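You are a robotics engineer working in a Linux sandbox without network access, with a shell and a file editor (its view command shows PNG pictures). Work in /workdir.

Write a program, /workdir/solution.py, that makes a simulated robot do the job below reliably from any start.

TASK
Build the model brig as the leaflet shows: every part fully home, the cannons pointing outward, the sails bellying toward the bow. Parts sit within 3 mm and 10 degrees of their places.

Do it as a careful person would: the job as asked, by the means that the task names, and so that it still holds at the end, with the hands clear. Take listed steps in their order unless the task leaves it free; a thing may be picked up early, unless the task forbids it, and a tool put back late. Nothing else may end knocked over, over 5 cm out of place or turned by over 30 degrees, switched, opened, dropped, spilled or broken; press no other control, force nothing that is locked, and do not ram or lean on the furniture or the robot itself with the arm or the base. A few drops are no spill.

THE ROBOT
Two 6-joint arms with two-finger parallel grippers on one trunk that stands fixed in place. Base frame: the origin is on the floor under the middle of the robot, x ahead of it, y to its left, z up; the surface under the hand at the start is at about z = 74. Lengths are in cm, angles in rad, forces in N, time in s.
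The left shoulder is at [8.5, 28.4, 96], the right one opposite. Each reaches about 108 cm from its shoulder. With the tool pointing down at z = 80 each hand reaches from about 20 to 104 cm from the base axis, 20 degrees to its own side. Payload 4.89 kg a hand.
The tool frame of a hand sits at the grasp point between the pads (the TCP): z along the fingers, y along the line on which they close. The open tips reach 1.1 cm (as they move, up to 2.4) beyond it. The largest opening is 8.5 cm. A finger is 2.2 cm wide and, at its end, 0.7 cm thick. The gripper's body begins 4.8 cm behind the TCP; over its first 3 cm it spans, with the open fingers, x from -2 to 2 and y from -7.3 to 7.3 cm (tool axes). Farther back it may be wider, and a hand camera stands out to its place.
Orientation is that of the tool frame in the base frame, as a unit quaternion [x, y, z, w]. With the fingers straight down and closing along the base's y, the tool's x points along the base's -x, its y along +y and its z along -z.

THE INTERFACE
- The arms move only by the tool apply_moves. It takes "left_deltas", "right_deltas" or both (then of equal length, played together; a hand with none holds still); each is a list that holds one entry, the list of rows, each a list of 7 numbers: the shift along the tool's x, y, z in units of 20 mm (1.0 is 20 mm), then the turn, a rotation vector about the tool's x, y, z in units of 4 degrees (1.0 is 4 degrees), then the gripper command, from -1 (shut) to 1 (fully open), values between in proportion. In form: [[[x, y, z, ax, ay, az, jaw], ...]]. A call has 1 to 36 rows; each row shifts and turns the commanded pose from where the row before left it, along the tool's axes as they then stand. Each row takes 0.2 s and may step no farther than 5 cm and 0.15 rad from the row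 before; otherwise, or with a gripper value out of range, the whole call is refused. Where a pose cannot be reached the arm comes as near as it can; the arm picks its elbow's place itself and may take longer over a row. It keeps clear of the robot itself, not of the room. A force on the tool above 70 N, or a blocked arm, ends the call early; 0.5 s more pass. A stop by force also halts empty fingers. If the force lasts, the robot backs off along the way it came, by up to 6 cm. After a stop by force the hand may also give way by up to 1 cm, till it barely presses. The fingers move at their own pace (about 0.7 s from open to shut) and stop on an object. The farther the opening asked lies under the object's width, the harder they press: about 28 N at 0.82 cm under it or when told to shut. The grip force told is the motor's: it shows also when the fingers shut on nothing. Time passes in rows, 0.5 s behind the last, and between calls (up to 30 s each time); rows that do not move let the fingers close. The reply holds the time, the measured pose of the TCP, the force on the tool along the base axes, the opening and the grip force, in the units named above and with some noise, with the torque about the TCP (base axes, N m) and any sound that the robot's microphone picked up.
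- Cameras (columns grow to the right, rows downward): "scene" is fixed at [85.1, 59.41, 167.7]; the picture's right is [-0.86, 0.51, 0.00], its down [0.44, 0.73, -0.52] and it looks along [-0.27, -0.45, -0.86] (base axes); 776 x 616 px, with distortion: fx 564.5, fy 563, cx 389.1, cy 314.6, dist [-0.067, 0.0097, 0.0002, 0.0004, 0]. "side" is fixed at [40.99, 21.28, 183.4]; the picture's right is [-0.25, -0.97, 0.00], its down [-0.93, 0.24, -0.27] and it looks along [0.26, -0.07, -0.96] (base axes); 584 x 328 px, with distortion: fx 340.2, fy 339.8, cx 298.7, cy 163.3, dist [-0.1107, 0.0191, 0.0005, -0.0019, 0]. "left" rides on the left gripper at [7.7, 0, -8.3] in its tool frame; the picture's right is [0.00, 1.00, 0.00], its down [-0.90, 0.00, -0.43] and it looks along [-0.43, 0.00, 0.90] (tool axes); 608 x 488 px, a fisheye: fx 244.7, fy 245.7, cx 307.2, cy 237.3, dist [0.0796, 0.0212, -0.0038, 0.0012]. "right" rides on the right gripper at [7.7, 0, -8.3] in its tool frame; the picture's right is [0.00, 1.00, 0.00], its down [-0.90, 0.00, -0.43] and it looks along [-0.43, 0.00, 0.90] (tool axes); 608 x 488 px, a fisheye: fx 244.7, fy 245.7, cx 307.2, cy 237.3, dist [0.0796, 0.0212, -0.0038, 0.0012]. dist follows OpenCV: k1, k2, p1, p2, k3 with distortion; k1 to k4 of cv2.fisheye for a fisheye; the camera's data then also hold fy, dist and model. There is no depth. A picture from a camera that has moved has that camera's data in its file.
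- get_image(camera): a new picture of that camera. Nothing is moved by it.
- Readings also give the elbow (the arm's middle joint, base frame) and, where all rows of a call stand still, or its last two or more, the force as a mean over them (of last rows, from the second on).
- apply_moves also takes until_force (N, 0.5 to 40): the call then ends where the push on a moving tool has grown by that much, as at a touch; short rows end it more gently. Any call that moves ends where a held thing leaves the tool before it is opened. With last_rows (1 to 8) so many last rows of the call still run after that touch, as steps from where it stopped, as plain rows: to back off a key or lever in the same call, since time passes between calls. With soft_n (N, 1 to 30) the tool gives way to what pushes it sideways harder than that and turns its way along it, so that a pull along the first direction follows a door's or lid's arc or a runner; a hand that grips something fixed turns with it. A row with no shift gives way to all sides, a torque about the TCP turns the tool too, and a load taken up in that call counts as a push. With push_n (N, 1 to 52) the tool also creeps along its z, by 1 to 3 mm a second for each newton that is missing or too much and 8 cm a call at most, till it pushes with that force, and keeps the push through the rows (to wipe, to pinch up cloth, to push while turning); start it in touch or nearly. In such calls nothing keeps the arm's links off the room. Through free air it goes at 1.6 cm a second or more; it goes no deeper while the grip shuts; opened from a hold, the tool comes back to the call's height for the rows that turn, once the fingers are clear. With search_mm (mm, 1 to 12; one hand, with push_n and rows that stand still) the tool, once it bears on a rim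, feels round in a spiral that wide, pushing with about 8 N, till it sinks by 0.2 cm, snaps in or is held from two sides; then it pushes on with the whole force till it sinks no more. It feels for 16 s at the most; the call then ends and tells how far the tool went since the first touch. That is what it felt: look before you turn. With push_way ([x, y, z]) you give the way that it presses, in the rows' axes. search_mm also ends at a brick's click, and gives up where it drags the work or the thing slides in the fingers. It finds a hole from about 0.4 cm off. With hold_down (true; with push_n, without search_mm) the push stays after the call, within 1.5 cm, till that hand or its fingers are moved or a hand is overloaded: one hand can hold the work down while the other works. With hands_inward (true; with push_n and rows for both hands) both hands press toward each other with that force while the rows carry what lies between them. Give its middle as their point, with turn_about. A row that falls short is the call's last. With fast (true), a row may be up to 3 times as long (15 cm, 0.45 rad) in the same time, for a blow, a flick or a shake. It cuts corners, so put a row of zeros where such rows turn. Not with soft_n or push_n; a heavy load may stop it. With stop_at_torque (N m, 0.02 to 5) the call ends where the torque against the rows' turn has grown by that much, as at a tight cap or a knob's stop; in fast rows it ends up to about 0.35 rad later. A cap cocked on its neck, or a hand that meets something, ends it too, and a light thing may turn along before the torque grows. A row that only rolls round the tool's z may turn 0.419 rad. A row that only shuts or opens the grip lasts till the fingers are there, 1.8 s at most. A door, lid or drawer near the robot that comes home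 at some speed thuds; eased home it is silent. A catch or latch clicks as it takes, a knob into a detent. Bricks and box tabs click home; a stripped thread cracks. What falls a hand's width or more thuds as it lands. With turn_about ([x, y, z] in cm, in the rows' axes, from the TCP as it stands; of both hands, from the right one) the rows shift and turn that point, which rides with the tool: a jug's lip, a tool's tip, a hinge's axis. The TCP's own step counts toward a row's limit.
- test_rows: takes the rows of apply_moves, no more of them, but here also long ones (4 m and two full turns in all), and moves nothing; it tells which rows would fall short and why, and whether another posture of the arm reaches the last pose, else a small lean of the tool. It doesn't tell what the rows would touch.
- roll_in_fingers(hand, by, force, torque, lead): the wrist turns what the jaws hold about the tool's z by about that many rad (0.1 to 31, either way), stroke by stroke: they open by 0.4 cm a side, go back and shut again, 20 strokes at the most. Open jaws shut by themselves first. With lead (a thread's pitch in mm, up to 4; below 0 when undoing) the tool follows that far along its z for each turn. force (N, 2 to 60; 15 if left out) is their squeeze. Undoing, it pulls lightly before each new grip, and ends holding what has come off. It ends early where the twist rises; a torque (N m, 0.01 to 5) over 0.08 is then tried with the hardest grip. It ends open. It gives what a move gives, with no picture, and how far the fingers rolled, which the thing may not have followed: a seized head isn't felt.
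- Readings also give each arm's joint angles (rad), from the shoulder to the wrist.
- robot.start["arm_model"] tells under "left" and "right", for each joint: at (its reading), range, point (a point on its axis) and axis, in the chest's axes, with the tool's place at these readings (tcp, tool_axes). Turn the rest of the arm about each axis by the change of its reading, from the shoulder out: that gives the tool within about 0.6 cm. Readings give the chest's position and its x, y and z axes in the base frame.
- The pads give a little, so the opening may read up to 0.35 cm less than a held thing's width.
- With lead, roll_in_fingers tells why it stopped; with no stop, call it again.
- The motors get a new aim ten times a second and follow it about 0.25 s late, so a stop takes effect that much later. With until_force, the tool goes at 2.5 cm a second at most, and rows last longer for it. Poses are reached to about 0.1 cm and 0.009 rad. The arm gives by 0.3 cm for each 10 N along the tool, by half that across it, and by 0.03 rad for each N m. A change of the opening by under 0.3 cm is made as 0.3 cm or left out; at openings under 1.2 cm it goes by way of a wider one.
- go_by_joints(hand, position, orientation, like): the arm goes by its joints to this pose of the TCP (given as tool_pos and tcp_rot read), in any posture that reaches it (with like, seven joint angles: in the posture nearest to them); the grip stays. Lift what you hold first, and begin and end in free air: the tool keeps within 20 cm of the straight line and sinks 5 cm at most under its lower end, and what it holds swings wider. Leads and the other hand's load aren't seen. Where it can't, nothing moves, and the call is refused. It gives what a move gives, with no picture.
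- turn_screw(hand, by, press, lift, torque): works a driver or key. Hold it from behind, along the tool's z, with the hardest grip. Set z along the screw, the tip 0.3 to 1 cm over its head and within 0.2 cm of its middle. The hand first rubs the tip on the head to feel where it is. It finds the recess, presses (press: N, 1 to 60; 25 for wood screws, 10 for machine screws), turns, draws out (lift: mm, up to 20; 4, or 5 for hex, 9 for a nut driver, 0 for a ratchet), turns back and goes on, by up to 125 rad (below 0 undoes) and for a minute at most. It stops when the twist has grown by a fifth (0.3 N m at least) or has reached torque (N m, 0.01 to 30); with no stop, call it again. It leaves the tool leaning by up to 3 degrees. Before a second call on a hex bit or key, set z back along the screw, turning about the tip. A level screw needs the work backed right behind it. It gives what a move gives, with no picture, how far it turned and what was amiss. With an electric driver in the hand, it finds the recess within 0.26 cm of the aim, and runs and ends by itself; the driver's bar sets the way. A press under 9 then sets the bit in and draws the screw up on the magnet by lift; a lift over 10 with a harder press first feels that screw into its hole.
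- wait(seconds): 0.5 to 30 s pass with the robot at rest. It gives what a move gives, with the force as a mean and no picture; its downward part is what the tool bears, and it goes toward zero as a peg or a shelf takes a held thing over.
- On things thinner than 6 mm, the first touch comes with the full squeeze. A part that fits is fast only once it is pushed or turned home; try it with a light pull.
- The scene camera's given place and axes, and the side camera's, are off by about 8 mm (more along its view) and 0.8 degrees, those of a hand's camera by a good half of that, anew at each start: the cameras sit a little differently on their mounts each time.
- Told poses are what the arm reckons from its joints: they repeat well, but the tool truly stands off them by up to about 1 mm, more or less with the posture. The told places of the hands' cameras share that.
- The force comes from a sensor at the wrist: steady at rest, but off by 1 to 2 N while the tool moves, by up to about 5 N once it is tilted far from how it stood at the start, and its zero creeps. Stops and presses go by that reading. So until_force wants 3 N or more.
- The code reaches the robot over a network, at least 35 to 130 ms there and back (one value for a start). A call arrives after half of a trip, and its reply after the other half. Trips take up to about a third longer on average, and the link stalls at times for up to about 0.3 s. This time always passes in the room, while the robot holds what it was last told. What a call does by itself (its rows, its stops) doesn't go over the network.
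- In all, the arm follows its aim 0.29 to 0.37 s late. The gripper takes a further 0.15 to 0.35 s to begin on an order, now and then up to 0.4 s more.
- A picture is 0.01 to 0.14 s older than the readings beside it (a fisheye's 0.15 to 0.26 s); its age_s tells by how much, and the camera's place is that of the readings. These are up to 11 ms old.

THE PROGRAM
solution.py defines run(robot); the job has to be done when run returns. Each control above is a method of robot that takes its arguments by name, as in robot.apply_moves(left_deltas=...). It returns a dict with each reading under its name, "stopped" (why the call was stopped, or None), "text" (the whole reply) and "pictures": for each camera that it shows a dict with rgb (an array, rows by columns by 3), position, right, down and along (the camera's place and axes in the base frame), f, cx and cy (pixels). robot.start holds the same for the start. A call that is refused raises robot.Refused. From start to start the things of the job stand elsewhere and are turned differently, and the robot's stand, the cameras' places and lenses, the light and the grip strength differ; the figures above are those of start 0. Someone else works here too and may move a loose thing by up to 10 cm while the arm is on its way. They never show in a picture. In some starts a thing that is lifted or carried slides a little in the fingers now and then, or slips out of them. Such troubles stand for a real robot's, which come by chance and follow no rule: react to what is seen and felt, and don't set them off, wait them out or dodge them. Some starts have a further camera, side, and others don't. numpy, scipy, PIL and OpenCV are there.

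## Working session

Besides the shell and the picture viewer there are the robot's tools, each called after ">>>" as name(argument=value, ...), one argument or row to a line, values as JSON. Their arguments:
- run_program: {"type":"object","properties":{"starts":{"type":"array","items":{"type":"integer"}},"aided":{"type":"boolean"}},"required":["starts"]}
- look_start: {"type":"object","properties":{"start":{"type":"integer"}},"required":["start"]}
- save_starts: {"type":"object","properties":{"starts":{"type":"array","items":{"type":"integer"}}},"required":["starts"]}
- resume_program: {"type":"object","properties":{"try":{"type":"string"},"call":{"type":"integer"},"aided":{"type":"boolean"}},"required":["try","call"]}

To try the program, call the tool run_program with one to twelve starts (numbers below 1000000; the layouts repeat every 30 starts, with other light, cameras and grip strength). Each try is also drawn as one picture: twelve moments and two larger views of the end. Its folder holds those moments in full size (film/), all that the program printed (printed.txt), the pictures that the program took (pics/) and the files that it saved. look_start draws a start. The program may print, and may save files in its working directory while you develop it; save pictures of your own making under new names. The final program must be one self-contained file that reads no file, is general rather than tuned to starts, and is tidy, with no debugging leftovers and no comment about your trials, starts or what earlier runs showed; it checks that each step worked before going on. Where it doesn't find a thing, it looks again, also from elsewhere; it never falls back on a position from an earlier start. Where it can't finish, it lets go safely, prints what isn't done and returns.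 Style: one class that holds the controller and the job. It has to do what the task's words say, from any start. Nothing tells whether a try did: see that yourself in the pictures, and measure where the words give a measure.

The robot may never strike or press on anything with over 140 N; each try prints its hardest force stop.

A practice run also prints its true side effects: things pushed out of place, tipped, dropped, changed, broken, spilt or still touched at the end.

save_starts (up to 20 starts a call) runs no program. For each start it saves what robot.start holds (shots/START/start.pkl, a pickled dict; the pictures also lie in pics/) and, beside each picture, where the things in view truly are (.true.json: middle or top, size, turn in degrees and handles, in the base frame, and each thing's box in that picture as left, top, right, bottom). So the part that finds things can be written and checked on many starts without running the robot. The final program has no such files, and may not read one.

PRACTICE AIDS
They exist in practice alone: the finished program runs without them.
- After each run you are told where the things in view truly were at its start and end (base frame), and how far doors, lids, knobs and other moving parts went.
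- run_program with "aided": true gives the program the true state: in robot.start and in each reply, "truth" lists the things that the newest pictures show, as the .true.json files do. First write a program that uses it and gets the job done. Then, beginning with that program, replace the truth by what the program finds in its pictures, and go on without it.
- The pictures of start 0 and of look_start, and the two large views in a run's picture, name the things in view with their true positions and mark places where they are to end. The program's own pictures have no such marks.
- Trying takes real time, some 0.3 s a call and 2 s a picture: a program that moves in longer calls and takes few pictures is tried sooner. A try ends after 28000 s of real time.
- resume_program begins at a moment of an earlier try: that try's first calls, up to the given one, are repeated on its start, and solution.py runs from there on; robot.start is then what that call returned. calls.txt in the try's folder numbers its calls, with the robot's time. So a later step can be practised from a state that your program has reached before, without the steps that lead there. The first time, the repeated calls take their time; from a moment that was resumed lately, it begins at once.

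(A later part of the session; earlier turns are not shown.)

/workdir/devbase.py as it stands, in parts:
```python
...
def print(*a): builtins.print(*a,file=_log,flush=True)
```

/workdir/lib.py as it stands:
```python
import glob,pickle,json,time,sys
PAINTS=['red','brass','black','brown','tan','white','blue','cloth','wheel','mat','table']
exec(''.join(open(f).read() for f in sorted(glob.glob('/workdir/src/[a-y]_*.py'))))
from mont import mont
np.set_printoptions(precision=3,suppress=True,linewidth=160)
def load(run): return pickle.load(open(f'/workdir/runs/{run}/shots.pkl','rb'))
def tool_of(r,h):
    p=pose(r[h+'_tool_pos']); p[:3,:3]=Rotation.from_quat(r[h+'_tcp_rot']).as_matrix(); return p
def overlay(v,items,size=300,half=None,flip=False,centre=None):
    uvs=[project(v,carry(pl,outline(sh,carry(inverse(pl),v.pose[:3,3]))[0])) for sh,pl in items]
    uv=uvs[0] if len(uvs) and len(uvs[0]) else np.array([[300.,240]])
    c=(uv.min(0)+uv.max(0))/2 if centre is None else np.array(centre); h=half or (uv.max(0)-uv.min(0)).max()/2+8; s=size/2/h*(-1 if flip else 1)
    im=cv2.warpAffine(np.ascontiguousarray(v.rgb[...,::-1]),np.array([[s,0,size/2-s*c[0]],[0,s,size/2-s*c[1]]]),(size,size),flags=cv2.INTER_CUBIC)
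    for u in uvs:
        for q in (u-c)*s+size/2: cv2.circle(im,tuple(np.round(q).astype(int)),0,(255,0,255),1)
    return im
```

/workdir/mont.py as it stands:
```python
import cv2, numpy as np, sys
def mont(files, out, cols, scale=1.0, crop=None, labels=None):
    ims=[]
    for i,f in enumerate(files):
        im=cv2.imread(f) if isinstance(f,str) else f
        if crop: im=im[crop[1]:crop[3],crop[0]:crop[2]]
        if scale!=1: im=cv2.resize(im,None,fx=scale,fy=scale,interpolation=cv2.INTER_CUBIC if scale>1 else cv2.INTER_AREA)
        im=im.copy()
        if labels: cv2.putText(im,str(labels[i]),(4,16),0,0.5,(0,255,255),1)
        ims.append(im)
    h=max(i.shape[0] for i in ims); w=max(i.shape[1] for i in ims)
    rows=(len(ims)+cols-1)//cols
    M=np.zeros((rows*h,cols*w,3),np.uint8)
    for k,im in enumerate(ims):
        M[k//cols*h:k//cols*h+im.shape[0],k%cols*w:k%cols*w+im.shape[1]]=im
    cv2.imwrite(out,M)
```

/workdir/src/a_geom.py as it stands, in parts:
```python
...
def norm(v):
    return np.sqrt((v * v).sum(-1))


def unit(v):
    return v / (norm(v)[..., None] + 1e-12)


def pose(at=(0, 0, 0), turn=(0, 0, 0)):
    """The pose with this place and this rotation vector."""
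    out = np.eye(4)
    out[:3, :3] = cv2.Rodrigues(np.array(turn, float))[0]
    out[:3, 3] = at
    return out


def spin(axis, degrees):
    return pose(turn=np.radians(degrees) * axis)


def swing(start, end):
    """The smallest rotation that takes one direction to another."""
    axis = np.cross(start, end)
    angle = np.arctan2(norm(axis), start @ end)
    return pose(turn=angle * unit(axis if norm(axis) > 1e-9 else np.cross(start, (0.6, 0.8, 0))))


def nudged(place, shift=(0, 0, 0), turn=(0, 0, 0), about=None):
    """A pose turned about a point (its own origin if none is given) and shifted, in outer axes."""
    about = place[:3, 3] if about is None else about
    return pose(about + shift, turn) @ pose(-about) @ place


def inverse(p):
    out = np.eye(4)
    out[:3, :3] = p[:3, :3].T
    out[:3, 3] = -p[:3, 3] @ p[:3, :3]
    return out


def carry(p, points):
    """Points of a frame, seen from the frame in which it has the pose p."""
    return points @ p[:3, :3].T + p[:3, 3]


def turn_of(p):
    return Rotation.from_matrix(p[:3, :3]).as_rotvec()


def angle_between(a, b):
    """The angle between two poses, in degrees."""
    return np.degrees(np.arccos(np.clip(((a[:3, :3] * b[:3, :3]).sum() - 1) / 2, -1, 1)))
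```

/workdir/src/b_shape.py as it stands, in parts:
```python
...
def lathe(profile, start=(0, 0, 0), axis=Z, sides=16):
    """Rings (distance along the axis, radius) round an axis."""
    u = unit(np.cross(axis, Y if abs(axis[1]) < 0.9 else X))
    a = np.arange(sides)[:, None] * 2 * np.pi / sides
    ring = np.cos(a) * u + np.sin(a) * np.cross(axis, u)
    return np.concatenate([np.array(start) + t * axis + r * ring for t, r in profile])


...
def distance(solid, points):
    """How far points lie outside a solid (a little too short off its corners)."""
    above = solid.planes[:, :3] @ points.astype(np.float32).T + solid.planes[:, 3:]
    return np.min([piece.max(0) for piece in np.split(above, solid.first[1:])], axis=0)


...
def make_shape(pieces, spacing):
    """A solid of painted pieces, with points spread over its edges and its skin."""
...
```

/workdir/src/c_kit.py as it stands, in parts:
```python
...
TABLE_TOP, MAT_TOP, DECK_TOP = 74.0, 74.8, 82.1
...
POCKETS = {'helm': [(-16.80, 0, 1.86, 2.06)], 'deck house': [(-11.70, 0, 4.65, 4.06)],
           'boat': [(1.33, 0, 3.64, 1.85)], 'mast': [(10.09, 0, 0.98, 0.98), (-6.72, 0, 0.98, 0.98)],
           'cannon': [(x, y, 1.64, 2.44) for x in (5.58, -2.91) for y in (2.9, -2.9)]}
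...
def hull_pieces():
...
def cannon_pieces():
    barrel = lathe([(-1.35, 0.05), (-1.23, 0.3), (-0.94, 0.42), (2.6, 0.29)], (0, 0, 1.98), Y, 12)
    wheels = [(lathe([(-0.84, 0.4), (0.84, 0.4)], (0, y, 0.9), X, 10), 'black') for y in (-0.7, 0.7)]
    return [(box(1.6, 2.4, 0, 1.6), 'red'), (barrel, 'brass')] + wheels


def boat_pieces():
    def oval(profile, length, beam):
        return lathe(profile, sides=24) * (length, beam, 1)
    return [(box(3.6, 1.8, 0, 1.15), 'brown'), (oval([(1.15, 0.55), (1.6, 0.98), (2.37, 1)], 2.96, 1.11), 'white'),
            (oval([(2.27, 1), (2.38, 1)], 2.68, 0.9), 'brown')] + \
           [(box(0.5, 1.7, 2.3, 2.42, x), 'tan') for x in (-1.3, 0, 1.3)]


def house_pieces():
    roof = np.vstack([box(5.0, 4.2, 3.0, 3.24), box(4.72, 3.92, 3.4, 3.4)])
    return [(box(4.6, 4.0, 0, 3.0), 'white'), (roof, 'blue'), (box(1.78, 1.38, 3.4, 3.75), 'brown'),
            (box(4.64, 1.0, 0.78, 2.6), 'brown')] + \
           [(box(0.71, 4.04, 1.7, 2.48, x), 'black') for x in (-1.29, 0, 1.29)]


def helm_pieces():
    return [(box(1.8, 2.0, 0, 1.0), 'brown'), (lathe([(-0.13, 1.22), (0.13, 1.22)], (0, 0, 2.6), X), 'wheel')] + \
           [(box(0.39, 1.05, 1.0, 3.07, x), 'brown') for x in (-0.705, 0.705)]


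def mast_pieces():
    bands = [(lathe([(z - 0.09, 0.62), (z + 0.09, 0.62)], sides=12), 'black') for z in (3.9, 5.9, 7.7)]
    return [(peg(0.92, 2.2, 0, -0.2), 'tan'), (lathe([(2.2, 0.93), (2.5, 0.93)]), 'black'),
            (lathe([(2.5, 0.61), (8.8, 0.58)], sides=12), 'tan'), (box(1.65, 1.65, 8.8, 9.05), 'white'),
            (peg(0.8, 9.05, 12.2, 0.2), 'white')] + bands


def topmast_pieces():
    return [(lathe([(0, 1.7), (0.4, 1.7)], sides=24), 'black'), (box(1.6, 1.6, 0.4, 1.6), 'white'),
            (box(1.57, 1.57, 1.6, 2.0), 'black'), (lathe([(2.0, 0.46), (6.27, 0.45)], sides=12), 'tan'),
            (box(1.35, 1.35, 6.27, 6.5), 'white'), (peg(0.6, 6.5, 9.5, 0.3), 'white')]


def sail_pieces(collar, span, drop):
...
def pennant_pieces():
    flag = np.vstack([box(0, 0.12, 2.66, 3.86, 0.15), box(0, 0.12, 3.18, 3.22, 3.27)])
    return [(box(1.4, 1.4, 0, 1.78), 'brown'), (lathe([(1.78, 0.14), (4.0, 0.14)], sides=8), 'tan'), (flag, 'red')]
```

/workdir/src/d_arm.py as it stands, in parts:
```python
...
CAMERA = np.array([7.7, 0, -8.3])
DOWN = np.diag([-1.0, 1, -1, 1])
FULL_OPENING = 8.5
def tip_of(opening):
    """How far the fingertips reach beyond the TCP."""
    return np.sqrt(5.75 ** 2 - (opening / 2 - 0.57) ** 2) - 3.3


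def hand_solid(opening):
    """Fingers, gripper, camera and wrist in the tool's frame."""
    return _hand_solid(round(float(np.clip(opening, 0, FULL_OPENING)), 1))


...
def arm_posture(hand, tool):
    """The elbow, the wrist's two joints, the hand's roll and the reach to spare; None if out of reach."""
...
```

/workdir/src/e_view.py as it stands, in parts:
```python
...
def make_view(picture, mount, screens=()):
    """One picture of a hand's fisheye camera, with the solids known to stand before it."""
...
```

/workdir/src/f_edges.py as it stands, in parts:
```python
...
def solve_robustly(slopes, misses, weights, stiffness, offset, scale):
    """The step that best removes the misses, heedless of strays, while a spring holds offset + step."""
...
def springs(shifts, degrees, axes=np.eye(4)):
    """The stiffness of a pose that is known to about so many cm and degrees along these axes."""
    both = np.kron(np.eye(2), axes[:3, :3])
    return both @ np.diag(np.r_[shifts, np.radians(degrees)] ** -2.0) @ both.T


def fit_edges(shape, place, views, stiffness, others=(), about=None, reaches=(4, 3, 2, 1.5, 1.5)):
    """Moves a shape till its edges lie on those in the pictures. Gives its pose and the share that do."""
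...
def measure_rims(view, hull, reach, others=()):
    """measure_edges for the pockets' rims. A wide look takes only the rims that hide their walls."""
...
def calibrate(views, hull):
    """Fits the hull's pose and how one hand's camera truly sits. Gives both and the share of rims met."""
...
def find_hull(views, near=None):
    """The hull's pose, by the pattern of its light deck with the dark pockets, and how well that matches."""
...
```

```bash
cd /workdir && cat >> src/c_kit.py <<'E'
def make_kind(name, pieces, symmetry, depth, faces, stand=None, eye_side=(0, 0, 0)):
    """A kind of part.

    symmetry: in how many ways it fits its seat; depth: how far it slides in; faces: where to grip
    it (closing axis, width, middle, half breadth, half height, reluctance); stand: the pieces of what
    it is kept on and how high it sits there; eye_side: from where its seat shows past it.
    """
    return Record(name=name, shape=make_shape(pieces, 0.3), depth=depth, faces=faces, eye_side=np.array(eye_side),
                  variants=[spin(Z, 360 / symmetry * i) for i in range(symmetry)], grips=None, rests=None,
                  stand=stand and Record(shape=make_shape(stand[0], 0.4), place=pose(-stand[1] * Z)))


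def make_kinds():
    def square(width, z, half_height, reluctance):
        return [(axis, width, (0, 0, z), width / 2, half_height, reluctance) for axis in (X, Y)]

    def sail(name, collar, span, drop):
        post = [(lathe([(0, 0.6), (5.22, 0.6)], sides=10), 'tan')]
        return make_kind(name, sail_pieces(collar, span, drop), 1, 3.1,
                         [(Y, collar, (0, 0, 0.83), collar / 2, 0.83, 0)], (post, 5.22), -X)

    kinds = [make_kind('cannon', cannon_pieces(), 1, 0.5,
                       [(X, 1.6, (0, 0, 0.8), 1.2, 0.8, 0), (Y, 4.1, (0, 0.7, 1.98), 0.25, 0.25, 2)]),
             make_kind('boat', boat_pieces(), 2, 0.5, [(Y, 2.2, (0, 0, 1.9), 0.9, 0.45, 0)]),
             make_kind('deck house', house_pieces(), 2, 0.5,
                       [(Y, 4.2, (0, 0, 2.6), 1.5, 0.65, 0), (X, 5.0, (0, 0, 2.6), 1.5, 0.65, 0.4)]),
             make_kind('helm', helm_pieces(), 2, 0.5,
                       [(X, 1.8, (0, 0, 2.0), 0.52, 1.05, 0), (Y, 2.9, (0, 0, 2.65), 0.2, 0.3, 2)]),
             make_kind('mast', mast_pieces(), 4, 2.2, square(0.8, 10.5, 1.45, 0),
                       ([(box(3, 3, 0, 2.2), 'tan')], 0)),
             sail('wide sail', 1.64, 7.1, 3.9),
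             make_kind('topmast', topmast_pieces(), 4, 1.5, square(0.6, 7.85, 1.35, 0) + square(1.6, 1.2, 0.8, 1)),
             sail('narrow sail', 1.44, 5.3, 3.5),
             make_kind('pennant', pennant_pieces(), 1, 1.35, square(1.4, 0.9, 0.88, 0))]
    return {kind.name: kind for kind in kinds}


def make_seats(kinds):
    """The leaflet's steps, each a list of seats: for which kind, on which other seat's part, and where."""
    def on_deck(name):
        return [Record(kind=kinds[name], on=None, part=None,
                       offset=pose((x, y, -kinds[name].depth)) @ spin(Z, 180 * (y < 0)))
                for x, y, _, _ in POCKETS[name]]

    def above(name, seats, height):
        return [Record(kind=kinds[name], on=seat, part=None, offset=pose(height * Z)) for seat in seats]

    masts = on_deck('mast')
    topmasts = above('topmast', masts, 10.71)
    return [on_deck('cannon'), on_deck('boat'), on_deck('deck house'), on_deck('helm'), masts,
            above('wide sail', masts, 9.05), topmasts, above('narrow sail', topmasts, 6.5),
            above('pennant', topmasts, 8.16)]


E
cat >> src/d_arm.py <<'E'
def grips_of(kind):
    """The ways to hold a part: the tool's pose in its frame, the width and how poor the hold is."""
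    if kind.grips is None:
        tools, widths, costs = [], [], []
        for axis, width, middle, breadth, height, reluctance in kind.faces:
            a, b = np.meshgrid(*[np.linspace(-0.9, 0.9, 9)] * 2)
            patch = a.reshape(-1, 1) * breadth * np.cross(axis, Z) + b.reshape(-1, 1) * height * Z
            ample = min(4 * breadth * height, 2.2 * min(2 * breadth, 2.2))
            for tilt, sense in itertools.product(range(0, 360, 15), (1, -1)):
                frame = pose(middle)
                frame[:3, :3] = spin(axis, tilt)[:3, :3] @ np.c_[np.cross(Z, sense * axis), sense * axis, -Z]
                x, _, z = (patch @ frame[:3, :3]).T
                for aside, reach in itertools.product((0, 0.5, -0.5, 0.9, -0.9), (-0.4, -0.15, 0.1, 0.35, 0.6, 0.9, 1.2)):
                    area = np.mean((abs(x - aside) < 1.1) & (z < reach)) * 4 * breadth * height
                    if area > min(0.8, 0.7 * ample) and reach < z.max() + 0.45:
                        tools.append(frame @ pose((aside, 0, reach - tip_of(width))))
                        widths.append(width)
                        costs.append(reluctance + 1.2 * (1 - min(area / ample, 1)) + 0.4 * abs(aside) - 0.02 * reach)
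        kind.grips = Record(tools=np.array(tools), widths=np.array(widths), costs=np.array(costs), fits={})
    return kind.grips


def grip_fits(kind, i):
    """Whether the fingers get to this grip without touching the rest of the part."""
    grips = kind.grips
    if i not in grips.fits:
        cloud = carry(inverse(grips.tools[i]), kind.shape.cloud)
        solid = hand_solid(grips.widths[i] + 0.6)
        grips.fits[i] = all(distance(solid, cloud + back * Z).min() > 0.1 for back in (0, 1.5))
    return grips.fits[i]


def between(start, end, stride, winding=0):
    """Poses from start to end, at most a row apart; the hand rolls `winding` more full turns."""
    tilt = swing(start[:3, 2], end[:3, 2])
    rest = inverse(tilt @ start) @ end
    roll, tilt = np.arctan2(rest[1, 0], rest[0, 0]) + 2 * np.pi * winding, turn_of(tilt)
    shift = end[:3, 3] - start[:3, 3]
    count = int(max(norm(shift) / stride, np.hypot(roll, norm(tilt)) / 0.14)) + 1
    return [nudged(start, t * shift, t * tilt) @ pose(turn=t * roll * Z) for t in np.arange(1, count + 1) / count]


def aiming(target, away, yaw, tilt):
    """The tool's pose that has its camera look at a target from so far, leaning by `tilt` degrees."""
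    tool = spin(Z, yaw) @ DOWN @ spin(Y, -tilt)
    return pose(target - carry(tool, CAMERA + away * Z)) @ tool


E
cat > src/m_job.py <<'E'
# -------------------------------------------------------------------------------- the job

class BrigBuilder:
    """Drives both arms and builds the brig."""

    def __init__(self, robot):
        self.robot, self.reading = robot, robot.start
        self.kinds = make_kinds()
        self.steps = make_seats(self.kinds)
        self.jaw = dict.fromkeys(HANDS, FULL_OPENING)
        self.mount = dict.fromkeys(HANDS, np.eye(4))
        self.load = dict.fromkeys(HANDS)
        self.hull = Record(kind=None, shape=make_shape(hull_pieces(), 0.5), place=None, loose=False)
        self.mat = None
        self.things = []
        self.cloud = None

    # ---- the robot

    def tool(self, hand):
        tool = pose(self.reading[hand + '_tool_pos'])
        tool[:3, :3] = Rotation.from_quat(self.reading[hand + '_tcp_rot']).as_matrix()
        return tool

    def width(self, hand):
        return self.reading[hand + '_grip_width']

    def follow(self, hand, poses, **options):
        """Takes the tool through these poses, one to a row. Tells whether it got through unstopped."""
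        jaw = float(np.clip(2 * self.jaw[hand] / FULL_OPENING - 1, -1, 1))
        steps = [inverse(a) @ b for a, b in zip([self.tool(hand)] + poses, poses)]
        rows = [[*map(float, step[:3, 3] / 2), *map(float, np.degrees(turn_of(step)) / 4), jaw] for step in steps]
        for first in range(0, len(rows), 36):
            self.reading = self.robot.apply_moves(**{hand + '_deltas': [rows[first:first + 36]]}, **options)
            if self.reading['stopped']:
                return False
        return True

    def move(self, hand, goal, stride=2.0, **options):
        return self.follow(hand, between(self.tool(hand), goal, stride) + [goal], **options)

    def set_jaw(self, hand, opening):
        self.jaw[hand] = min(opening, FULL_OPENING)
        self.follow(hand, [self.tool(hand)])

    def view_of(self, hand, picture):
        screens = [(hand_solid(self.width(hand)).screen, self.tool(hand))]
        other = HANDS[hand == 'left']
        return make_view(picture, self.mount[hand], screens + [(hand_solid(self.width(other)), self.tool(other))])

    def snap(self, hand):
        return self.view_of(hand, self.robot.get_image(camera=hand)['pictures'][hand])

    # ---- what is in the way

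    def add(self, thing):
        self.things.append(thing)
        self.cloud = None

    def remove(self, thing):
        self.things = [other for other in self.things if other is not thing]
        self.cloud = None

    def relocate(self, thing, place):
        thing.place, self.cloud = place, None

    def solids(self, *skip):
        return [(thing.shape, thing.place) for thing in self.things if not any(thing is s for s in skip)]

    def floor(self, points):
        """The height of the mat or the table under these points."""
        if self.mat is None:
            return np.full(points.shape[:-1], MAT_TOP)
        on_mat = (abs(carry(inverse(self.mat.place), points)[..., :2]) < self.mat.half + 0.15).all(-1)
        return np.where(on_mat, MAT_TOP, TABLE_TOP)

    def obstacles(self, skip=()):
        """Points all over the known things."""
        key = tuple(map(id, skip))
        self.cloud = self.cloud or {}
        if key not in self.cloud:
            clouds = [carry(place, shape.cloud) for shape, place in self.solids(*skip)]
            self.cloud[key] = np.vstack(clouds + [np.zeros((1, 3))]).astype(np.float32)
        return self.cloud[key]

    def room(self, hand, tool, opening, load=None, skip=()):
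        """How far arm, hand and load would keep from everything, up to 3 cm; below 0 if out of reach."""
        posture = arm_posture(hand, tool)
        if posture is None:
            return -1.0
        room, cloud = 3.0, self.obstacles(skip)
        bodies = [(hand_solid(opening), tool)] + ([(load.shape, tool @ load.grip)] if load else [])
        for solid, place in bodies:
            corners = carry(place, solid.corners)
            room = min(room, (corners[:, 2] - self.floor(corners)).min())
            near = cloud[cloud[:, 2] > corners[:, 2].min() - room]
            near = carry(inverse(place).astype(np.float32), near)
            near = near[((near > solid.corners.min(0) - room) & (near < solid.corners.max(0) + room)).all(1)]
            if len(near):
                room = min(room, distance(solid, near).min())
        lowest = posture.joints[:, 2].min()
        near = cloud[cloud[:, 2] > lowest - 10][::3]
        for a, b in zip(posture.joints, posture.joints[1:]):
            along = np.clip((near - a) @ (b - a) / norm(b - a) ** 2, 0, 1)
            room = min(room, norm(near - a - along[:, None] * (b - a)).min(initial=99) - 7)
        return min(room, lowest - MAT_TOP - 8)

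    # ---- getting about

    def raised(self, hand, tool, height):
        """This pose at that height, drawn in toward the arm's foot as far as its reach demands."""
        inward = unit(np.array([6, 42 if hand == 'left' else -42, 0]) - tool[:3, 3] * (1, 1, 0))
        poses = (nudged(tool, max(height - tool[2, 3], 0) * Z + pull * inward) for pull in range(0, 30, 2))
        return next((p for p in poses if arm_posture(hand, p)), tool)

    def route(self, hand, goal):
        """A clear way to the goal, as low as it may be; None if there is none."""
        start, load = self.tool(hand), self.load[hand]
        opening = self.width(hand) if load else max(self.width(hand), self.jaw[hand])
        ends = [(end[:3, 3], self.room(hand, end, opening, load)) for end in (start, goal)]

        def reachable(poses):
            postures = [arm_posture(hand, p) for p in poses]
            return all(postures) and all(abs(a.roll - b.roll) < 1 for a, b in zip(postures, postures[1:]))

        def clear(poses):
            needs = [min(1.8, *[room - 0.1 + 0.25 * norm(p[:3, 3] - at) for at, room in ends]) for p in poses]
            order = sorted(range(len(poses)), key=lambda i: (i % 4, abs(i - len(poses) / 2)))
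            return all(self.room(hand, poses[i], opening, load) >= needs[i] for i in order)

        def leg(a, b):
            for winding in (0, -1, 1):
                poses = between(a, b, 2.0, winding)
                if reachable(poses if a is start and not arm_posture(hand, a) else [a] + poses):
                    return between(a, b, 3.5 if load else 4.5, winding) + [b] if clear(poses) else None
            return None

        low = min(start[2, 3], goal[2, 3])
        ways = [[start, goal]] + [[start, self.raised(hand, start, z), self.raised(hand, goal, z), goal]
                                  for z in np.arange(low + 3, 126, 4)]
        for z in (104, 116):
            front = pose((45, (start[1, 3] + goal[1, 3]) / 2, z)) @ DOWN
            ways.append([start, self.raised(hand, start, z), front, self.raised(hand, goal, z), goal])
        for way in ways:
            poses = []
            for a, b in zip(way, way[1:]):
                part = [] if np.allclose(a, b) else leg(a, b)
                if part is None:
                    break
                poses += part
            else:
                return poses + [goal]
        return None

    def park(self, hand):
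        """Takes a hand to its own side, out of the other's way."""
        side = 1 if hand == 'left' else -1
        goal = pose((38, 62 * side, 106)) @ spin(Z, 40 * side) @ DOWN
        if norm(self.tool(hand)[:3, 3] - goal[:3, 3]) > 3:
            poses = self.route(hand, goal)
            return bool(poses) and self.follow(hand, poses)
        return True

    def travel(self, hand, goal, opening=None):
        """Goes to a pose by a clear way, once the other hand is aside. Tells whether it arrived."""
        if opening is not None:
            self.jaw[hand] = min(opening, FULL_OPENING)
        poses = self.park(HANDS[hand == 'left']) and self.route(hand, goal)
        if not poses or not self.follow(hand, poses):
            return False
        return norm(self.tool(hand)[:3, 3] - goal[:3, 3]) < 1.5 and angle_between(self.tool(hand), goal) < 3

    def look(self, hand, target, away, yaw, tilt=0):
        """A picture of the target, from the clear pose that is nearest to the one asked for."""
        changes = itertools.product((0, 25, -25, 50, -50), (0, 12, 24, 36, -12), (0, 4, 8))
        for turn, lean, more in sorted(changes, key=lambda c: abs(c[0]) / 25 + abs(c[1]) / 12 + c[2] / 4):
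            tool = aiming(target, away + more, yaw + turn, tilt + lean)
            if self.room(hand, tool, self.jaw[hand]) > 2.5 and self.travel(hand, tool):
                return self.snap(hand)
        return None

E
cat > src/p_plan.py <<'E'
    # ---- choosing a grip

    def seat_place(self, seat):
        return (seat.on.part if seat.on else self.hull).place @ seat.offset

    def opening_at(self, hand, tool, width, thing, extras):
        """The first of these openings with which the fingers get to the tool's pose and away; else None."""
        if self.room(hand, tool, width, skip=[thing]) < 0.12:
            return None
        for extra in extras:
            if width + extra <= FULL_OPENING and all(
                    self.room(hand, tool @ pose(-back * Z), width + extra, skip=[thing]) > need
                    for back, need in ((0, 0.14), (1.2, 0.2), (3, 0.3), (6, 0.6))):
                return width + extra
        return None

    def plan(self, thing, start, goals, rise, ceiling=9.0):
        """The best hand and grip to take a part from start to one of the goals, with `rise` of room above it."""
        kind, options = thing.kind, []
        grips = grips_of(kind)
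        picks = start @ grips.tools
        tips = np.array([[(x, y * (w / 2 + 0.75), tip_of(w), 1) for x in (-1.1, 1.1) for y in (-1, 1)]
                         for w in np.unique(grips.widths)])[np.unique(grips.widths, return_inverse=True)[1]]

        def awkward(tools):
            tilt = np.degrees(np.arccos(np.clip(-tools[:, 2, 2], -1, 1)))
            corners = (tips @ tools.transpose(0, 2, 1))[..., :3]
            low = (corners[..., 2] - self.floor(corners)).min(1)
            return np.where((tilt < 64) & (low > 0.12), (tilt / 40) ** 1.5 + 0.1 * (low < 0.25), np.inf)

        hidden = 1.5 * (grips.tools[:, :3, 0] @ kind.eye_side < -0.1)
        for g, goal in enumerate(goals):
            costs = grips.costs + hidden + 0.5 * awkward(picks) + awkward(goal @ grips.tools)
            options += [(costs[i], g, i) for i in np.flatnonzero(costs < ceiling)]

        @functools.cache
        def strain(hand, g, i):
            tool, up = (picks[i], kind.depth + 1) if g is None else (goals[g] @ grips.tools[i], rise)
            postures = [arm_posture(hand, p) for p in (tool, nudged(tool, up * Z), tool @ pose(-6 * Z))]
            if not all(postures) or max(abs(p.roll) for p in postures) > 2.85:
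                return np.inf
            spare = min(p.spare for p in postures)
            return np.inf if spare < 1.2 else 1 / spare + 0.02 * abs(postures[0].roll)

        @functools.cache
        def opening(hand, g, i):
            tool, extras = (picks[i], (1.6, 0.8)) if g is None else (goals[g] @ grips.tools[i], (0.9, 0.5))
            if self.room(hand, nudged(tool, 2.5 * Z), grips.widths[i], skip=[thing]) < 0.2:
                return None
            return self.opening_at(hand, tool, grips.widths[i], thing, extras)

        best = None
        for cost, g, i in sorted(options):
            if best and cost >= best.cost - 0.12:
                break
            for hand in HANDS:
                total = cost + strain(hand, None, i)
                total = total + strain(hand, g, i) if total < ceiling else total
                if (total < (best.cost if best else ceiling) and grip_fits(kind, i)
                        and opening(hand, g, i) and opening(hand, None, i)):
                    best = Record(cost=total, hand=hand, tool=grips.tools[i], width=grips.widths[i], goal=g,
                                  opening=opening(hand, None, i), release=opening(hand, g, i))
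        return best

    def plan_seating(self, thing, start, seats):
        """The best plan that takes a part from start straight into one of these seats."""
        choices = [(seat, variant) for seat in seats for variant in thing.kind.variants]
        plan = self.plan(thing, start, [self.seat_place(seat) @ variant for seat, variant in choices],
                         thing.kind.depth + 2, ceiling=3.5)
        if plan:
            plan.seat, plan.variant = choices[plan.goal]
        return plan

E
cat > t3.py <<'E'
from lib import *
from devlib import *
class R: pass
for k in map(int,sys.argv[1:]):
    r=R(); r.start=pickle.load(open(f'shots/{k}/start.pkl','rb'))
    t=time.time(); b=BrigBuilder(r)
    tr=all_truth(k); m=max([x['centre'] for x in tr if x['name']=='thick mast'],key=lambda c:c[1])
    b.hull.place=pose((m[0]-6,m[1]+33.6,DECK_TOP))@spin(Z,-90); b.add(b.hull); fake_world(b,tr)
    line=f'{k} {b.hull.place[:2,3]} '
    for seats in b.steps:
        for _ in seats:
            free=[s for s in seats if s.part is None]; parts=[x for x in b.things if x.kind is seats[0].kind and x.loose]
            plans=[(b.plan_seating(x,x.place,free),x) for x in parts]; plans=[p for p in plans if p[0]]
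            if plans:
                p,x=min(plans,key=lambda p:p[0].cost); seat=p.seat
                line+=f"{x.kind.name[:4]}:{p.hand[0]}{np.degrees(np.arccos(-p.tool[2,2])):.0f}/{p.cost:.1f} "
            else:
                seat=free[0]; line+=seat.kind.name[:4].upper()+('! ' if parts else '? ')
                x=parts[0] if parts else Record(kind=seat.kind,shape=seat.kind.shape)
                if not parts: b.add(x)
            x.loose=False; seat.part=x; b.relocate(x,b.seat_place(seat))
    print(line,round(time.time()-t,1))
E
cat > devlib.py <<'E'
from lib import *
NAMES={'ship cannon':'cannon','ship boat':'boat','ship helm':'helm','thick mast':'mast'}
def all_truth(k):
    out={}
    for f in glob.glob(f'/workdir/shots/{k}/pics/*.true.json'):
        for x in json.load(open(f))['things']: out[x['name'],tuple(x['centre'])]=x
    return list(out.values())
def truth_place(x):
    n=NAMES.get(x['name'],x['name']); c=x['centre']; z=x['foot_top_z'][0]; p=pose((c[0],c[1],z))@spin(Z,x['yaw'])
    if n=='cannon': p=p@spin(Z,180)@pose((0,-0.75,0))
    if n=='pennant': p=p@pose((-1.3,0,0))
    if 'sail' in n:
        p=p@pose((-0.8,0,0)); p[2,3]=x['foot_top_z'][1]-1.72
    return n,p
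def fake_world(b,tr):
    b.mat=Record(place=b.hull.place@pose((1.5,-4.5,-7.3)),half=np.array([44,18.]))
    for x in tr:
        n,p=truth_place(x); k=b.kinds[n]
        if x['tilt']>10: 
            b.add(Record(kind=None,shape=make_shape([(box(5,5,0,3),'red')],0.5),place=p,loose=False)); continue
        b.add(Record(kind=k,shape=k.shape,place=p,loose=True,resting=True))
        if k.stand: b.add(Record(kind=None,shape=k.stand.shape,place=p@k.stand.place,loose=False))
    b.add(Record(kind=None,shape=make_shape([(box(0.2,70,0,30),'white')],1.0),place=pose(b.hull.place[:3,3]+(15,-5,-8))@spin(Y,30),loose=False))
E
python3 t3.py 0 2 3 6 9 10 16 17 25 27
```

```text
0 [70.  11.6] cann:l0/0.6 cann:l0/0.6 cann:l0/0.6 cann:l0/2.1 boat:l0/0.1 deck:l0/0.4 helm:l0/0.3 mast:r0/0.1 mast:r15/0.5 wide:l0/0.6 wide:l0/0.6 topm:l0/0.1 topm:r0/0.2 narr:l0/0.6 narr:l0/0.6 penn:l0/0.3 PENN?  3.3
2 [70.  -3.4] cann:r0/0.6 cann:l0/0.7 cann:l0/0.7 cann:l0/0.7 boat:r0/0.1 deck:r0/0.4 helm:l0/0.4 mast:r0/0.1 mast:r0/0.1 wide:l0/0.6 wide:l0/0.8 topm:r0/0.1 topm:r0/0.2 narr:l0/0.6 narr:r15/1.5 penn:r0/0.3 PENN?  1.5
3 [80.  11.6] cann:l0/0.6 cann:l0/0.7 cann:l0/0.9 cann:l0/2.3 BOAT! deck:l0/0.4 helm:l0/0.4 mast:r0/0.5 mast:r30/1.3 wide:l0/0.7 wide:l0/0.8 topm:l0/0.3 topm:r15/0.5 narr:l0/0.7 narr:l15/1.6 penn:r15/1.1 PENN?  5.6
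6 [75.  -3.4] cann:r0/0.6 cann:r0/0.7 cann:l0/0.7 cann:l30/3.4 boat:l45/2.5 deck:l0/0.4 helm:l0/0.6 mast:r0/0.1 mast:r0/0.2 wide:l0/0.7 wide:l15/1.3 topm:r0/0.1 topm:r0/0.5 narr:l0/0.7 narr:r15/1.7 penn:r15/0.9 PENN?  12.6
9 [80.   1.6] cann:l0/0.7 cann:r0/0.7 cann:l15/1.6 cann:l15/2.6 boat:l0/0.3 deck:l0/0.4 helm:l0/0.4 mast:r0/0.2 mast:r15/0.6 wide:l0/0.7 wide:l15/1.4 topm:r0/0.4 topm:r15/0.7 narr:l0/0.8 narr:l30/2.0 penn:r0/0.5 PENN?  8.0
10 [60.  11.6] cann:l0/0.6 cann:l0/0.6 cann:l0/0.6 cann:l15/1.2 boat:l0/0.1 deck:l0/0.4 helm:l0/0.4 mast:r0/0.1 mast:r0/0.2 wide:l0/0.6 wide:l0/0.6 topm:r0/0.1 topm:l0/0.2 narr:l0/0.6 narr:l0/0.6 penn:r0/0.3 PENN?  2.6
16 [80.   6.6] cann:l0/0.7 cann:l0/0.7 cann:l0/0.7 cann:l0/2.5 BOAT! deck:l0/0.4 helm:l0/0.5 mast:r0/0.3 mast:r15/0.8 wide:l0/0.7 wide:l0/1.1 topm:r15/0.5 topm:r30/1.2 narr:l0/0.7 narr:l15/1.8 penn:r15/1.0 PENN?  5.2
17 [70.  16.6] cann:l0/0.6 cann:l0/0.6 cann:l0/0.6 CANN? boat:l0/0.1 deck:l0/0.4 helm:l0/0.3 mast:r0/0.2 mast:l15/0.6 wide:l0/0.6 wide:l0/0.6 topm:l0/0.1 topm:r0/0.2 narr:l0/0.6 narr:l0/0.6 penn:r0/0.5 PENN?  1.3
25 [60.   1.6] cann:r0/0.6 cann:l0/0.6 cann:l0/0.8 cann:l0/2.1 boat:l0/0.1 deck:l0/0.4 helm:l0/0.3 mast:r0/0.1 mast:r0/0.1 wide:l0/0.6 wide:l0/0.6 topm:r0/0.1 topm:r0/0.1 narr:l0/0.6 narr:l0/0.6 penn:l0/0.3 PENN?  6.0
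27 [75.  16.6] cann:l0/0.6 cann:l0/0.6 cann:l0/1.1 cann:l0/2.4 boat:l15/0.5 deck:l0/0.4 helm:l0/0.3 mast:r0/0.3 mast:l30/1.2 wide:l0/0.6 wide:l0/0.7 topm:l0/0.1 topm:l0/0.2 narr:l0/0.6 narr:l0/0.7 penn:l0/0.4 PENN?  4.3
```

```bash
cd /workdir && cat > src/q_do.py <<'E'
    # ---- handling a part

    def refit(self, thing, views):
        """Fits a loose part anew to these pictures. Gives the share of its edges that they bear out."""
        if thing.resting:
            stiffness = springs((0.5, 0.5, 0.02), (0.1, 0.1, 8))
        else:
            stiffness = springs((0.3, 0.3, 0.05), (2, 2, 4))
        place, share = fit_edges(thing.shape, thing.place, views, stiffness, self.solids(thing))
        self.relocate(thing, place)
        return share

    def grasp(self, thing, plan):
        """Takes up a part from just above it. Tells whether it is in the hand."""
        hand, tool = plan.hand, thing.place @ plan.tool
        self.jaw[hand] = plan.opening
        self.move(hand, tool @ pose(-2.5 * Z))
        if self.move(hand, tool, 0.5, until_force=8):
            self.set_jaw(hand, 0)
            if abs(self.width(hand) - plan.width + 0.1) < 0.4:
                grip, meant = inverse(self.tool(hand)) @ thing.place, inverse(plan.tool)
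                grip = swing(grip[:3, :3] @ meant[1, :3], Y) @ pose(-tip_of(plan.width) * Z) @ grip
                thing.grip = pose((0, meant[1, 3] - grip[1, 3], tip_of(plan.width))) @ grip
                self.remove(thing)
                self.load[hand] = thing
                rise = thing.kind.depth + 0.8 if thing.kind.stand else 2
                return self.move(hand, nudged(self.tool(hand), rise * Z), 0.6)
            self.set_jaw(hand, plan.opening + 0.6)
        self.move(hand, self.tool(hand) @ pose(-6 * Z))
        return False

    def refit_load(self, hand, view):
        """Fits the held part to the hand's picture. Gives the share of its edges that it bears out."""
        thing, tool = self.load[hand], self.tool(hand)
        stiffness = springs((0.1, 0.04, 0.02), (0.4, 1.0, 1.0), tool)
        place, share = fit_edges(thing.shape, tool @ thing.grip, [view], stiffness, about=carry(tool, 1.5 * Z))
        thing.grip = inverse(tool) @ place
        return share

    def sight_seat(self, seat, view, hand):
        """Where the seat is, as this hand's picture shows it."""
        load = self.load[hand]
        others = [(load.shape, self.tool(hand) @ load.grip)]
        if seat.on:
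            support = seat.on.part
            foot = carry(support.place, support.kind.depth / 2 * Z)
            place, share = fit_edges(support.shape, support.place, [view], springs((0.1, 0.1, 0.02), (1, 1, 1.5)),
                                     others + self.solids(support, self.hull), foot)
            if share > 0.3:
                self.relocate(support, place)
            return self.seat_place(seat)
        at = carry(self.hull.place, seat.offset[:3, 3] * (1, 1, 0))
        stiffness, moved = springs((0.1, 0.1, 0.01), (0.02, 0.02, 0.3)), np.zeros(6)
        for reach in (3, 2, 1.5):
            rims, gain, miss, clear = measure_rims(view, nudged(self.hull.place, moved[:3], moved[3:], at), reach,
                                                   others + self.solids(self.hull))
            moved += solve_robustly(np.c_[gain, np.cross(rims - at, gain)], miss,
                                    clear / (1 + (norm(rims - at) / 7) ** 2), stiffness, moved, 0.3 * reach)
        return nudged(self.seat_place(seat), moved[:3], moved[3:], at)

    def settle_at(self, hand, goal, up):
        """Comes down on a pose exactly; small steps stick, so a miss is made good from higher up."""
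        self.move(hand, goal, 0.5)
        for _ in range(2):
            miss = goal[:3, 3] - self.tool(hand)[:3, 3]
            if norm(miss - (miss @ up) * up) < 0.03 and angle_between(self.tool(hand), goal) < 0.3:
                break
            above = nudged(goal, up)
            self.follow(hand, [above, above] + between(above, goal, 0.5) + [goal])

    def insert(self, hand, plan):
        """Sets the held part into its seat. Gives the seat's place once the part is home, else None."""
        thing, depth = self.load[hand], plan.seat.kind.depth
        target = self.seat_place(plan.seat)

        def tool_at(height):
            return target @ pose(height * Z) @ plan.variant @ inverse(thing.grip)

        def gap():
            return (inverse(target) @ self.tool(hand) @ thing.grip)[2, 3]

        if not self.travel(hand, tool_at(depth + 1.6)):
            return None
        for attempt in range(4):
            view = self.snap(hand)
            self.refit_load(hand, view)
            target = self.sight_seat(plan.seat, view, hand)
            up = target[:3, 2]
            self.settle_at(hand, tool_at(depth + 0.4), up)
            self.move(hand, nudged(self.tool(hand), -(gap() + 0.5) * up), 0.1 + depth / 20, until_force=6)
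            self.note('gap', gap())
            way = [float(v) for v in -up @ self.tool(hand)[:3, :3]]
            if gap() > 0.2:
                self.follow(hand, [self.tool(hand)] * 2, push_n=12, search_mm=3, push_way=way)
                self.note('gap after search', gap())
            if gap() < 0.2:
                self.experiment(hand, up, way, gap)
                return target
            self.move(hand, tool_at(depth + 1.6), 0.6)
        return None

    def release(self, hand, place, opening):
        """Lets the held part go, where it stands at this place, and draws the hand away."""
        thing, self.load[hand] = self.load[hand], None
        thing.place = place
        self.add(thing)
        self.set_jaw(hand, opening)
        tool = self.tool(hand)
        self.follow(hand, between(tool, tool @ pose(-6 * Z), 1.5) + [tool @ pose(-6 * Z)])

E
cat > src/n_survey.py <<'E'
    # ---- finding things

    def find_ship(self):
        """Finds the hull, and from its deck how each hand's camera sits. Gives the pictures taken."""
        views = [self.view_of(hand, self.robot.start['pictures'][hand]) for hand in HANDS]
        place, match = find_hull(views)
        for hand, y in (('left', 10), ('right', -10), ('left', 35), ('right', -35)):
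            if match < 0.45:
                views.append(self.look(hand, np.array([68, y, DECK_TOP]), 34, 0))
                place, match = find_hull(list(filter(None, views)))
        if match < 0.45:
            return []
        guard = Record(kind=None, shape=make_shape([(box(100, 40, -8, 5, 0, -5), 'mat')], 2), place=place, loose=False)
        self.add(guard)
        views, places = [], []
        for hand, side in zip(HANDS[::-1], (-1, 1)):
            own = []
            for x, away, yaw, tilt in ((0, 27, 0, 0), (4, 21, -80, 0), (-8, 22, -30, 25), (-4, 21, 80, 0), (6, 22, 30, 25)):
                own += filter(None, [self.look(hand, carry(place, x * X), away, yaw, tilt)])
            fitted, self.mount[hand], share = calibrate(own, find_hull(own, place)[0])
            self.note('calibrated', hand, len(own), share, fitted[:3, 3], np.degrees(turn_of(fitted)[2]), self.mount[hand][:3, 3])
            views, places = views + own, places + [fitted]
        self.remove(guard)
        half = inverse(places[0]) @ places[1]
        self.hull.place = places[0] @ pose(half[:3, 3] / 2, turn_of(half) / 2)
        self.add(self.hull)
        return views

E
cat > dev_head.py <<'E'
PAINTS=['red','brass','black','brown','tan','white','blue','cloth','wheel','mat','table']
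E
cat > dev_tail.py <<'E'

import pickle, time, builtins, traceback
np.set_printoptions(precision=2, suppress=True, linewidth=200)
_log = open('log.txt', 'w')
def log(*a): builtins.print(*[round(float(x), 3) if isinstance(x, (float, np.floating)) else x for x in a], file=_log, flush=True)
NAMES={'ship cannon':'cannon','ship boat':'boat','ship helm':'helm','thick mast':'mast'}
def truth_place(x):
    n=NAMES.get(x['name'],x['name']); c=x['centre']; z=x['foot_top_z'][0]; p=pose((c[0],c[1],z))@spin(Z,x['yaw'])
    if n=='cannon': p=p@spin(Z,180)@pose((0,-0.75,0))
    if n=='pennant': p=p@pose((-1.3,0,0))
    if 'sail' in n:
        p=p@pose((-0.8,0,0)); p[2,3]=x['foot_top_z'][1]-1.72
    return n,p
def brief(p): return f'{p[:3,3]} {np.degrees(turn_of(p)).round(1)}'

class Spy:
    def __init__(s, robot): s.r=robot; s.start=robot.start; s.Refused=robot.Refused; s.n=0; s.shots=[]; s.truth={}; s.last=robot.start; s.keep(robot.start); s.t=0
    def keep(s, r):
        for x in r.get('truth') or []: s.truth[x['name'],tuple(x['centre'])]=x
    def apply_moves(s, **k):
        r=s.r.apply_moves(**k); s.n+=1; h='left' if 'left_deltas' in k else 'right'; s.last=r
        o={a:b for a,b in k.items() if 'deltas' not in a and a!='push_way'}
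        log(f"  [{s.n}] t={r['clock']:.0f}",h[0],len(k[h+'_deltas'][0]),o or '',np.array(r[h+'_tool_pos']),'F',r[h+'_contact_force'],'w',r[h+'_grip_width'],(r['stopped'] or '')[:150])
        return r
    def get_image(s, camera):
        r=s.r.get_image(camera=camera); s.n+=1; s.keep(r)
        p=dict(r['pictures'][camera]); p['cam']=camera; p['last']={k:v for k,v in s.last.items() if k not in('pictures','arm_model','truth')}; p['truth']=r.get('truth'); p['n']=s.n
        p['rgb']=cv2.imencode('.png',p['rgb'],[cv2.IMWRITE_PNG_COMPRESSION,1])[1]
        s.shots.append(p); log(f'  [{s.n}] picture',len(s.shots)-1,camera)
        return r

class Dev(BrigBuilder):
    def note(self,*a): log(*a)
    def snap(self,hand):
        v=super().snap(hand); s=self.robot.shots[-1]
        s['world']=[(t.kind.name if t.kind else 'hull' if t is self.hull else None,t.place.copy(),t.loose) for t in self.things]
        s['load']=self.load[hand] and (self.load[hand].kind.name,self.load[hand].grip.copy())
        return v
    def refit(self,thing,views):
        a=thing.place; q=super().refit(thing,views); log('refit',thing.kind.name,q,'moved',brief(inverse(a)@thing.place)); return q
    def refit_load(self,hand,view):
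        a=self.load[hand].grip; q=super().refit_load(hand,view); b=self.load[hand].grip
        log('refit_load',q,'shift',b[:3,3]-a[:3,3],'turn',np.degrees(turn_of(b@inverse(a)))); return q
    def sight_seat(self,seat,view,hand):
        a=self.seat_place(seat); b=super().sight_seat(seat,view,hand)
        log('seat',b[:3,3],'shift',b[:3,3]-a[:3,3],'turn',np.degrees(turn_of(b@inverse(a)))); return b
    def experiment(self,hand,up,way,gap):
        self.follow(hand,[self.tool(hand)]*2,push_n=20,push_way=way); log('pushed',gap(),self.reading['text'][-150:])
        t=self.tool(hand)
        self.move(hand,nudged(t,0.6*up),0.1,until_force=5); log('pulled',gap())
        self.move(hand,nudged(self.tool(hand),-0.9*up),0.1,until_force=8); log('back',gap())
    def build(self):
        views=self.find_ship()
        self.mat=Record(place=self.hull.place@pose((1.5,-4.5,-7.3)),half=np.array([44,18.]))
        guard=Record(kind=None,shape=make_shape([(box(100,40,-8,5,0,-5),'mat')],2),place=self.hull.place,loose=False); self.add(guard)
        for hand,spots in (('left',[(0,-13),(-18,-13),(-36,-13),(-38,4),(-20,5)]),('right',[(0,5),(20,5),(38,4),(36,-13),(18,-13)])):
            for x,y in spots: views+=filter(None,[self.look(hand,carry(self.hull.place,np.array([x,y,-7.3])),26,0)])
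        self.remove(guard)
        self.add(Record(kind=None,shape=make_shape([(box(0.2,70,0,30),'white')],1.0),place=pose(self.hull.place[:3,3]+(15,-5,-8))@spin(Y,30),loose=False))
        for x in self.robot.truth.values():
            n,p=truth_place(x); k=self.kinds[n]
            if x['tilt']>10:
                self.add(Record(kind=None,shape=make_shape([(box(5,5,0,3),'red')],0.5),place=p,loose=False)); continue
            self.add(Record(kind=k,shape=k.shape,place=p,loose=True,resting=not k.stand))
        for t in list(self.things):
            if t.kind:
                self.refit(t,sorted(views,key=lambda v:norm(v.pose[:3,3]-t.place[:3,3]))[:4])
                if t.kind.stand: self.add(Record(kind=None,shape=t.kind.stand.shape,place=t.place@t.kind.stand.place,loose=False))
        self.found=[(t.kind.name,t.place) for t in self.things if t.kind]
        if ONLY_SURVEY: return
        for seats in self.steps:
            for _ in seats:
                free=[s for s in seats if s.part is None and (s.on is None or s.on.part)]
                parts=[x for x in self.things if x.kind is seats[0].kind and x.loose]
                plans=[p for p in [(self.plan_seating(x,x.place,free),x) for x in parts] if p[0]]
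                if not plans: log('NO PLAN',seats[0].kind.name); continue
                p,x=min(plans,key=lambda p:p[0].cost); h=p.hand
                log('=====',x.kind.name,brief(x.place),h,'cost',p.cost,'w',p.width,p.opening,p.release,'tool',brief(p.tool),'cpu',time.process_time())
                if not self.travel(h,x.place@p.tool@pose(-6*Z),p.opening): log('NO TRAVEL'); continue
                self.refit(x,[self.snap(h)])
                if not self.grasp(x,p): log('NO GRASP'); self.load[h]=None; self.set_jaw(h,4); continue
                t=self.insert(h,p)
                if t is None: log('NO INSERT'); return
                x.loose=False; p.seat.part=x; self.release(h,t,p.release)
                v=self.snap(h)
                pl,q=fit_edges(x.shape,t,[v],springs((0.1,0.1,0.02),(1,1,2)),self.solids(x),carry(t,x.kind.depth/2*Z)); self.relocate(x,pl)
                log('home',q,brief(inverse(t)@pl),[y for y in self.robot.shots[-1]['truth'] or [] if NAMES.get(y['name'],y['name'])==x.kind.name and norm(np.array(y['centre'][:2])-t[:2,3])<2])
        self.park('left'); self.park('right')
ONLY_SURVEY=False
def run(robot):
    spy=Spy(robot); d=Dev(spy)
    try: d.build()
    except Exception: log(traceback.format_exc()); raise
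    finally:
        pickle.dump(dict(shots=spy.shots,mount=d.mount,hull=d.hull.place,found=getattr(d,'found',None),truth=list(spy.truth.values())),open('shots.pkl','wb')); log('cpu',time.process_time())
E
cat > mk.sh <<'E'
#!/bin/bash
cd /workdir; cat src/a_*.py dev_head.py src/[b-y]_*.py dev_tail.py > solution.py; python3 -m py_compile solution.py
E
chmod +x mk.sh; ./mk.sh
```

```text
(no output)
```

>>> run_program(
  starts=[0,1],
  aided=true,
)

```text
start 0: the program ran to its end; ended at 275 s after 156 calls; force stops 0; side effects: none; picture: runs/009_start0/film.png
truly, at the start (base frame, cm): ship cannon middle [70.0, 51.7, 76.1], turned 135.0 degrees; ship cannon middle [51.2, 6.3, 76.1], turned 43.0 degrees; ship cannon middle [57.2, 8.3, 76.1], turned -139.0 degrees; ship cannon middle [55.7, 14.4, 76.1], turned -81.0 degrees; deck house middle [55.4, -9.2, 76.7], turned 99.0 degrees; ship boat middle [58.7, 1.5, 76.0], turned 12.0 degrees; ship helm middle [48.9, 1.1, 76.8], turned 16.0 degrees; thick mast middle [76.0, -22.0, 80.9], turned -90.0 degrees; wide sail middle [73.0, 46.2, 78.9], turned -90.0 degrees; topmast middle [81.9, -14.5, 79.5], turned 167.0 degrees; narrow sail middle [57.0, 46.2, 79.1], turned -90.0 degrees; pennant middle [54.8, -16.3, 76.8], turned 10.0 degrees; thick mast middle [76.0, -29.0, 80.9], turned -90.0 degrees; wide sail middle [73.0, 38.7, 78.9], turned -90.0 degrees; topmast middle [48.6, -16.5, 79.5], turned 10.0 degrees; narrow sail middle [57.0, 38.7, 79.1], turned -90.0 degrees
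truly, at the end (base frame, cm): ship cannon middle [73.7, 14.5, 82.9], turned 90.0 degrees; ship cannon middle [73.7, 6.0, 82.9], turned 90.0 degrees; ship cannon middle [66.3, 14.5, 82.9], turned -91.0 degrees; ship cannon middle [66.3, 6.0, 82.9], turned -90.0 degrees; deck house middle [70.0, 23.3, 83.5], turned 90.0 degrees; ship boat middle [70.0, 10.2, 82.8], turned -90.0 degrees; ship helm middle [54.6, 8.4, 76.8], turned 33.0 degrees; thick mast middle [76.0, -22.0, 80.9], turned -90.0 degrees; wide sail middle [73.0, 46.2, 78.9], turned -90.0 degrees; topmast middle [81.9, -14.5, 79.5], turned 167.0 degrees; narrow sail middle [57.0, 46.2, 79.1], turned -90.0 degrees; pennant middle [54.8, -16.3, 76.8], turned 10.0 degrees; thick mast middle [76.0, -29.0, 80.9], turned -90.0 degrees; wide sail middle [73.0, 38.7, 78.9], turned -90.0 degrees; topmast middle [48.6, -16.5, 79.5], turned 10.0 degrees; narrow sail middle [57.0, 38.7, 79.1], turned -90.0 degrees

start 1: the program ran to its end; ended at 111 s after 68 calls; force stops 0; side effects: brig gun2 is still touched; picture: runs/009_start1/film.png
truly, at the start (base frame, cm): ship cannon middle [44.0, 24.7, 76.1], turned 111.0 degrees; ship cannon middle [43.8, -4.4, 76.1], turned -17.0 degrees; ship cannon middle [56.1, 13.7, 76.1], turned 97.0 degrees; ship cannon middle [55.4, 7.8, 76.1], turned -178.0 degrees; deck house middle [53.7, -3.6, 76.7], turned -61.0 degrees; ship boat middle [51.5, 6.5, 76.0], turned -84.0 degrees; ship helm middle [54.5, -10.7, 76.8], turned -110.0 degrees; thick mast middle [71.0, -22.0, 80.9], turned -90.0 degrees; wide sail middle [68.0, 46.2, 78.9], turned -90.0 degrees; topmast middle [46.7, -27.6, 79.5], turned 122.0 degrees; narrow sail middle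 [52.0, 46.2, 79.1], turned -90.0 degrees; pennant middle [66.9, -20.4, 76.8], turned 126.0 degrees; thick mast middle [71.0, -29.0, 80.9], turned -90.0 degrees; wide sail middle [68.0, 38.7, 78.9], turned -90.0 degrees; topmast middle [60.0, -33.7, 79.5], turned 150.0 degrees; narrow sail middle [52.0, 38.7, 79.1], turned -90.0 degrees
truly, at the end (base frame, cm): ship cannon middle [68.7, 6.0, 82.9], turned 90.0 degrees; ship cannon middle [43.8, -4.4, 76.1], turned -17.0 degrees; ship cannon middle [56.1, 13.6, 78.0], turned 96.0 degrees; ship cannon middle [55.4, 7.8, 76.1], turned -178.0 degrees; deck house middle [53.7, -3.6, 76.7], turned -61.0 degrees; ship boat middle [51.5, 6.5, 76.0], turned -84.0 degrees; ship helm middle [54.5, -10.7, 76.8], turned -110.0 degrees; thick mast middle [71.0, -22.0, 80.9], turned -90.0 degrees; wide sail middle [68.0, 46.2, 78.9], turned -90.0 degrees; topmast middle [46.7, -27.6, 79.5], turned 122.0 degrees; narrow sail middle [52.0, 46.2, 79.1], turned -90.0 degrees; pennant middle [66.9, -20.4, 76.8], turned 126.0 degrees; thick mast middle [71.0, -29.0, 80.9], turned -90.0 degrees; wide sail middle [68.0, 38.7, 78.9], turned -90.0 degrees; topmast middle [60.0, -33.7, 79.5], turned 150.0 degrees; narrow sail middle [52.0, 38.7, 79.1], turned -90.0 degrees
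```

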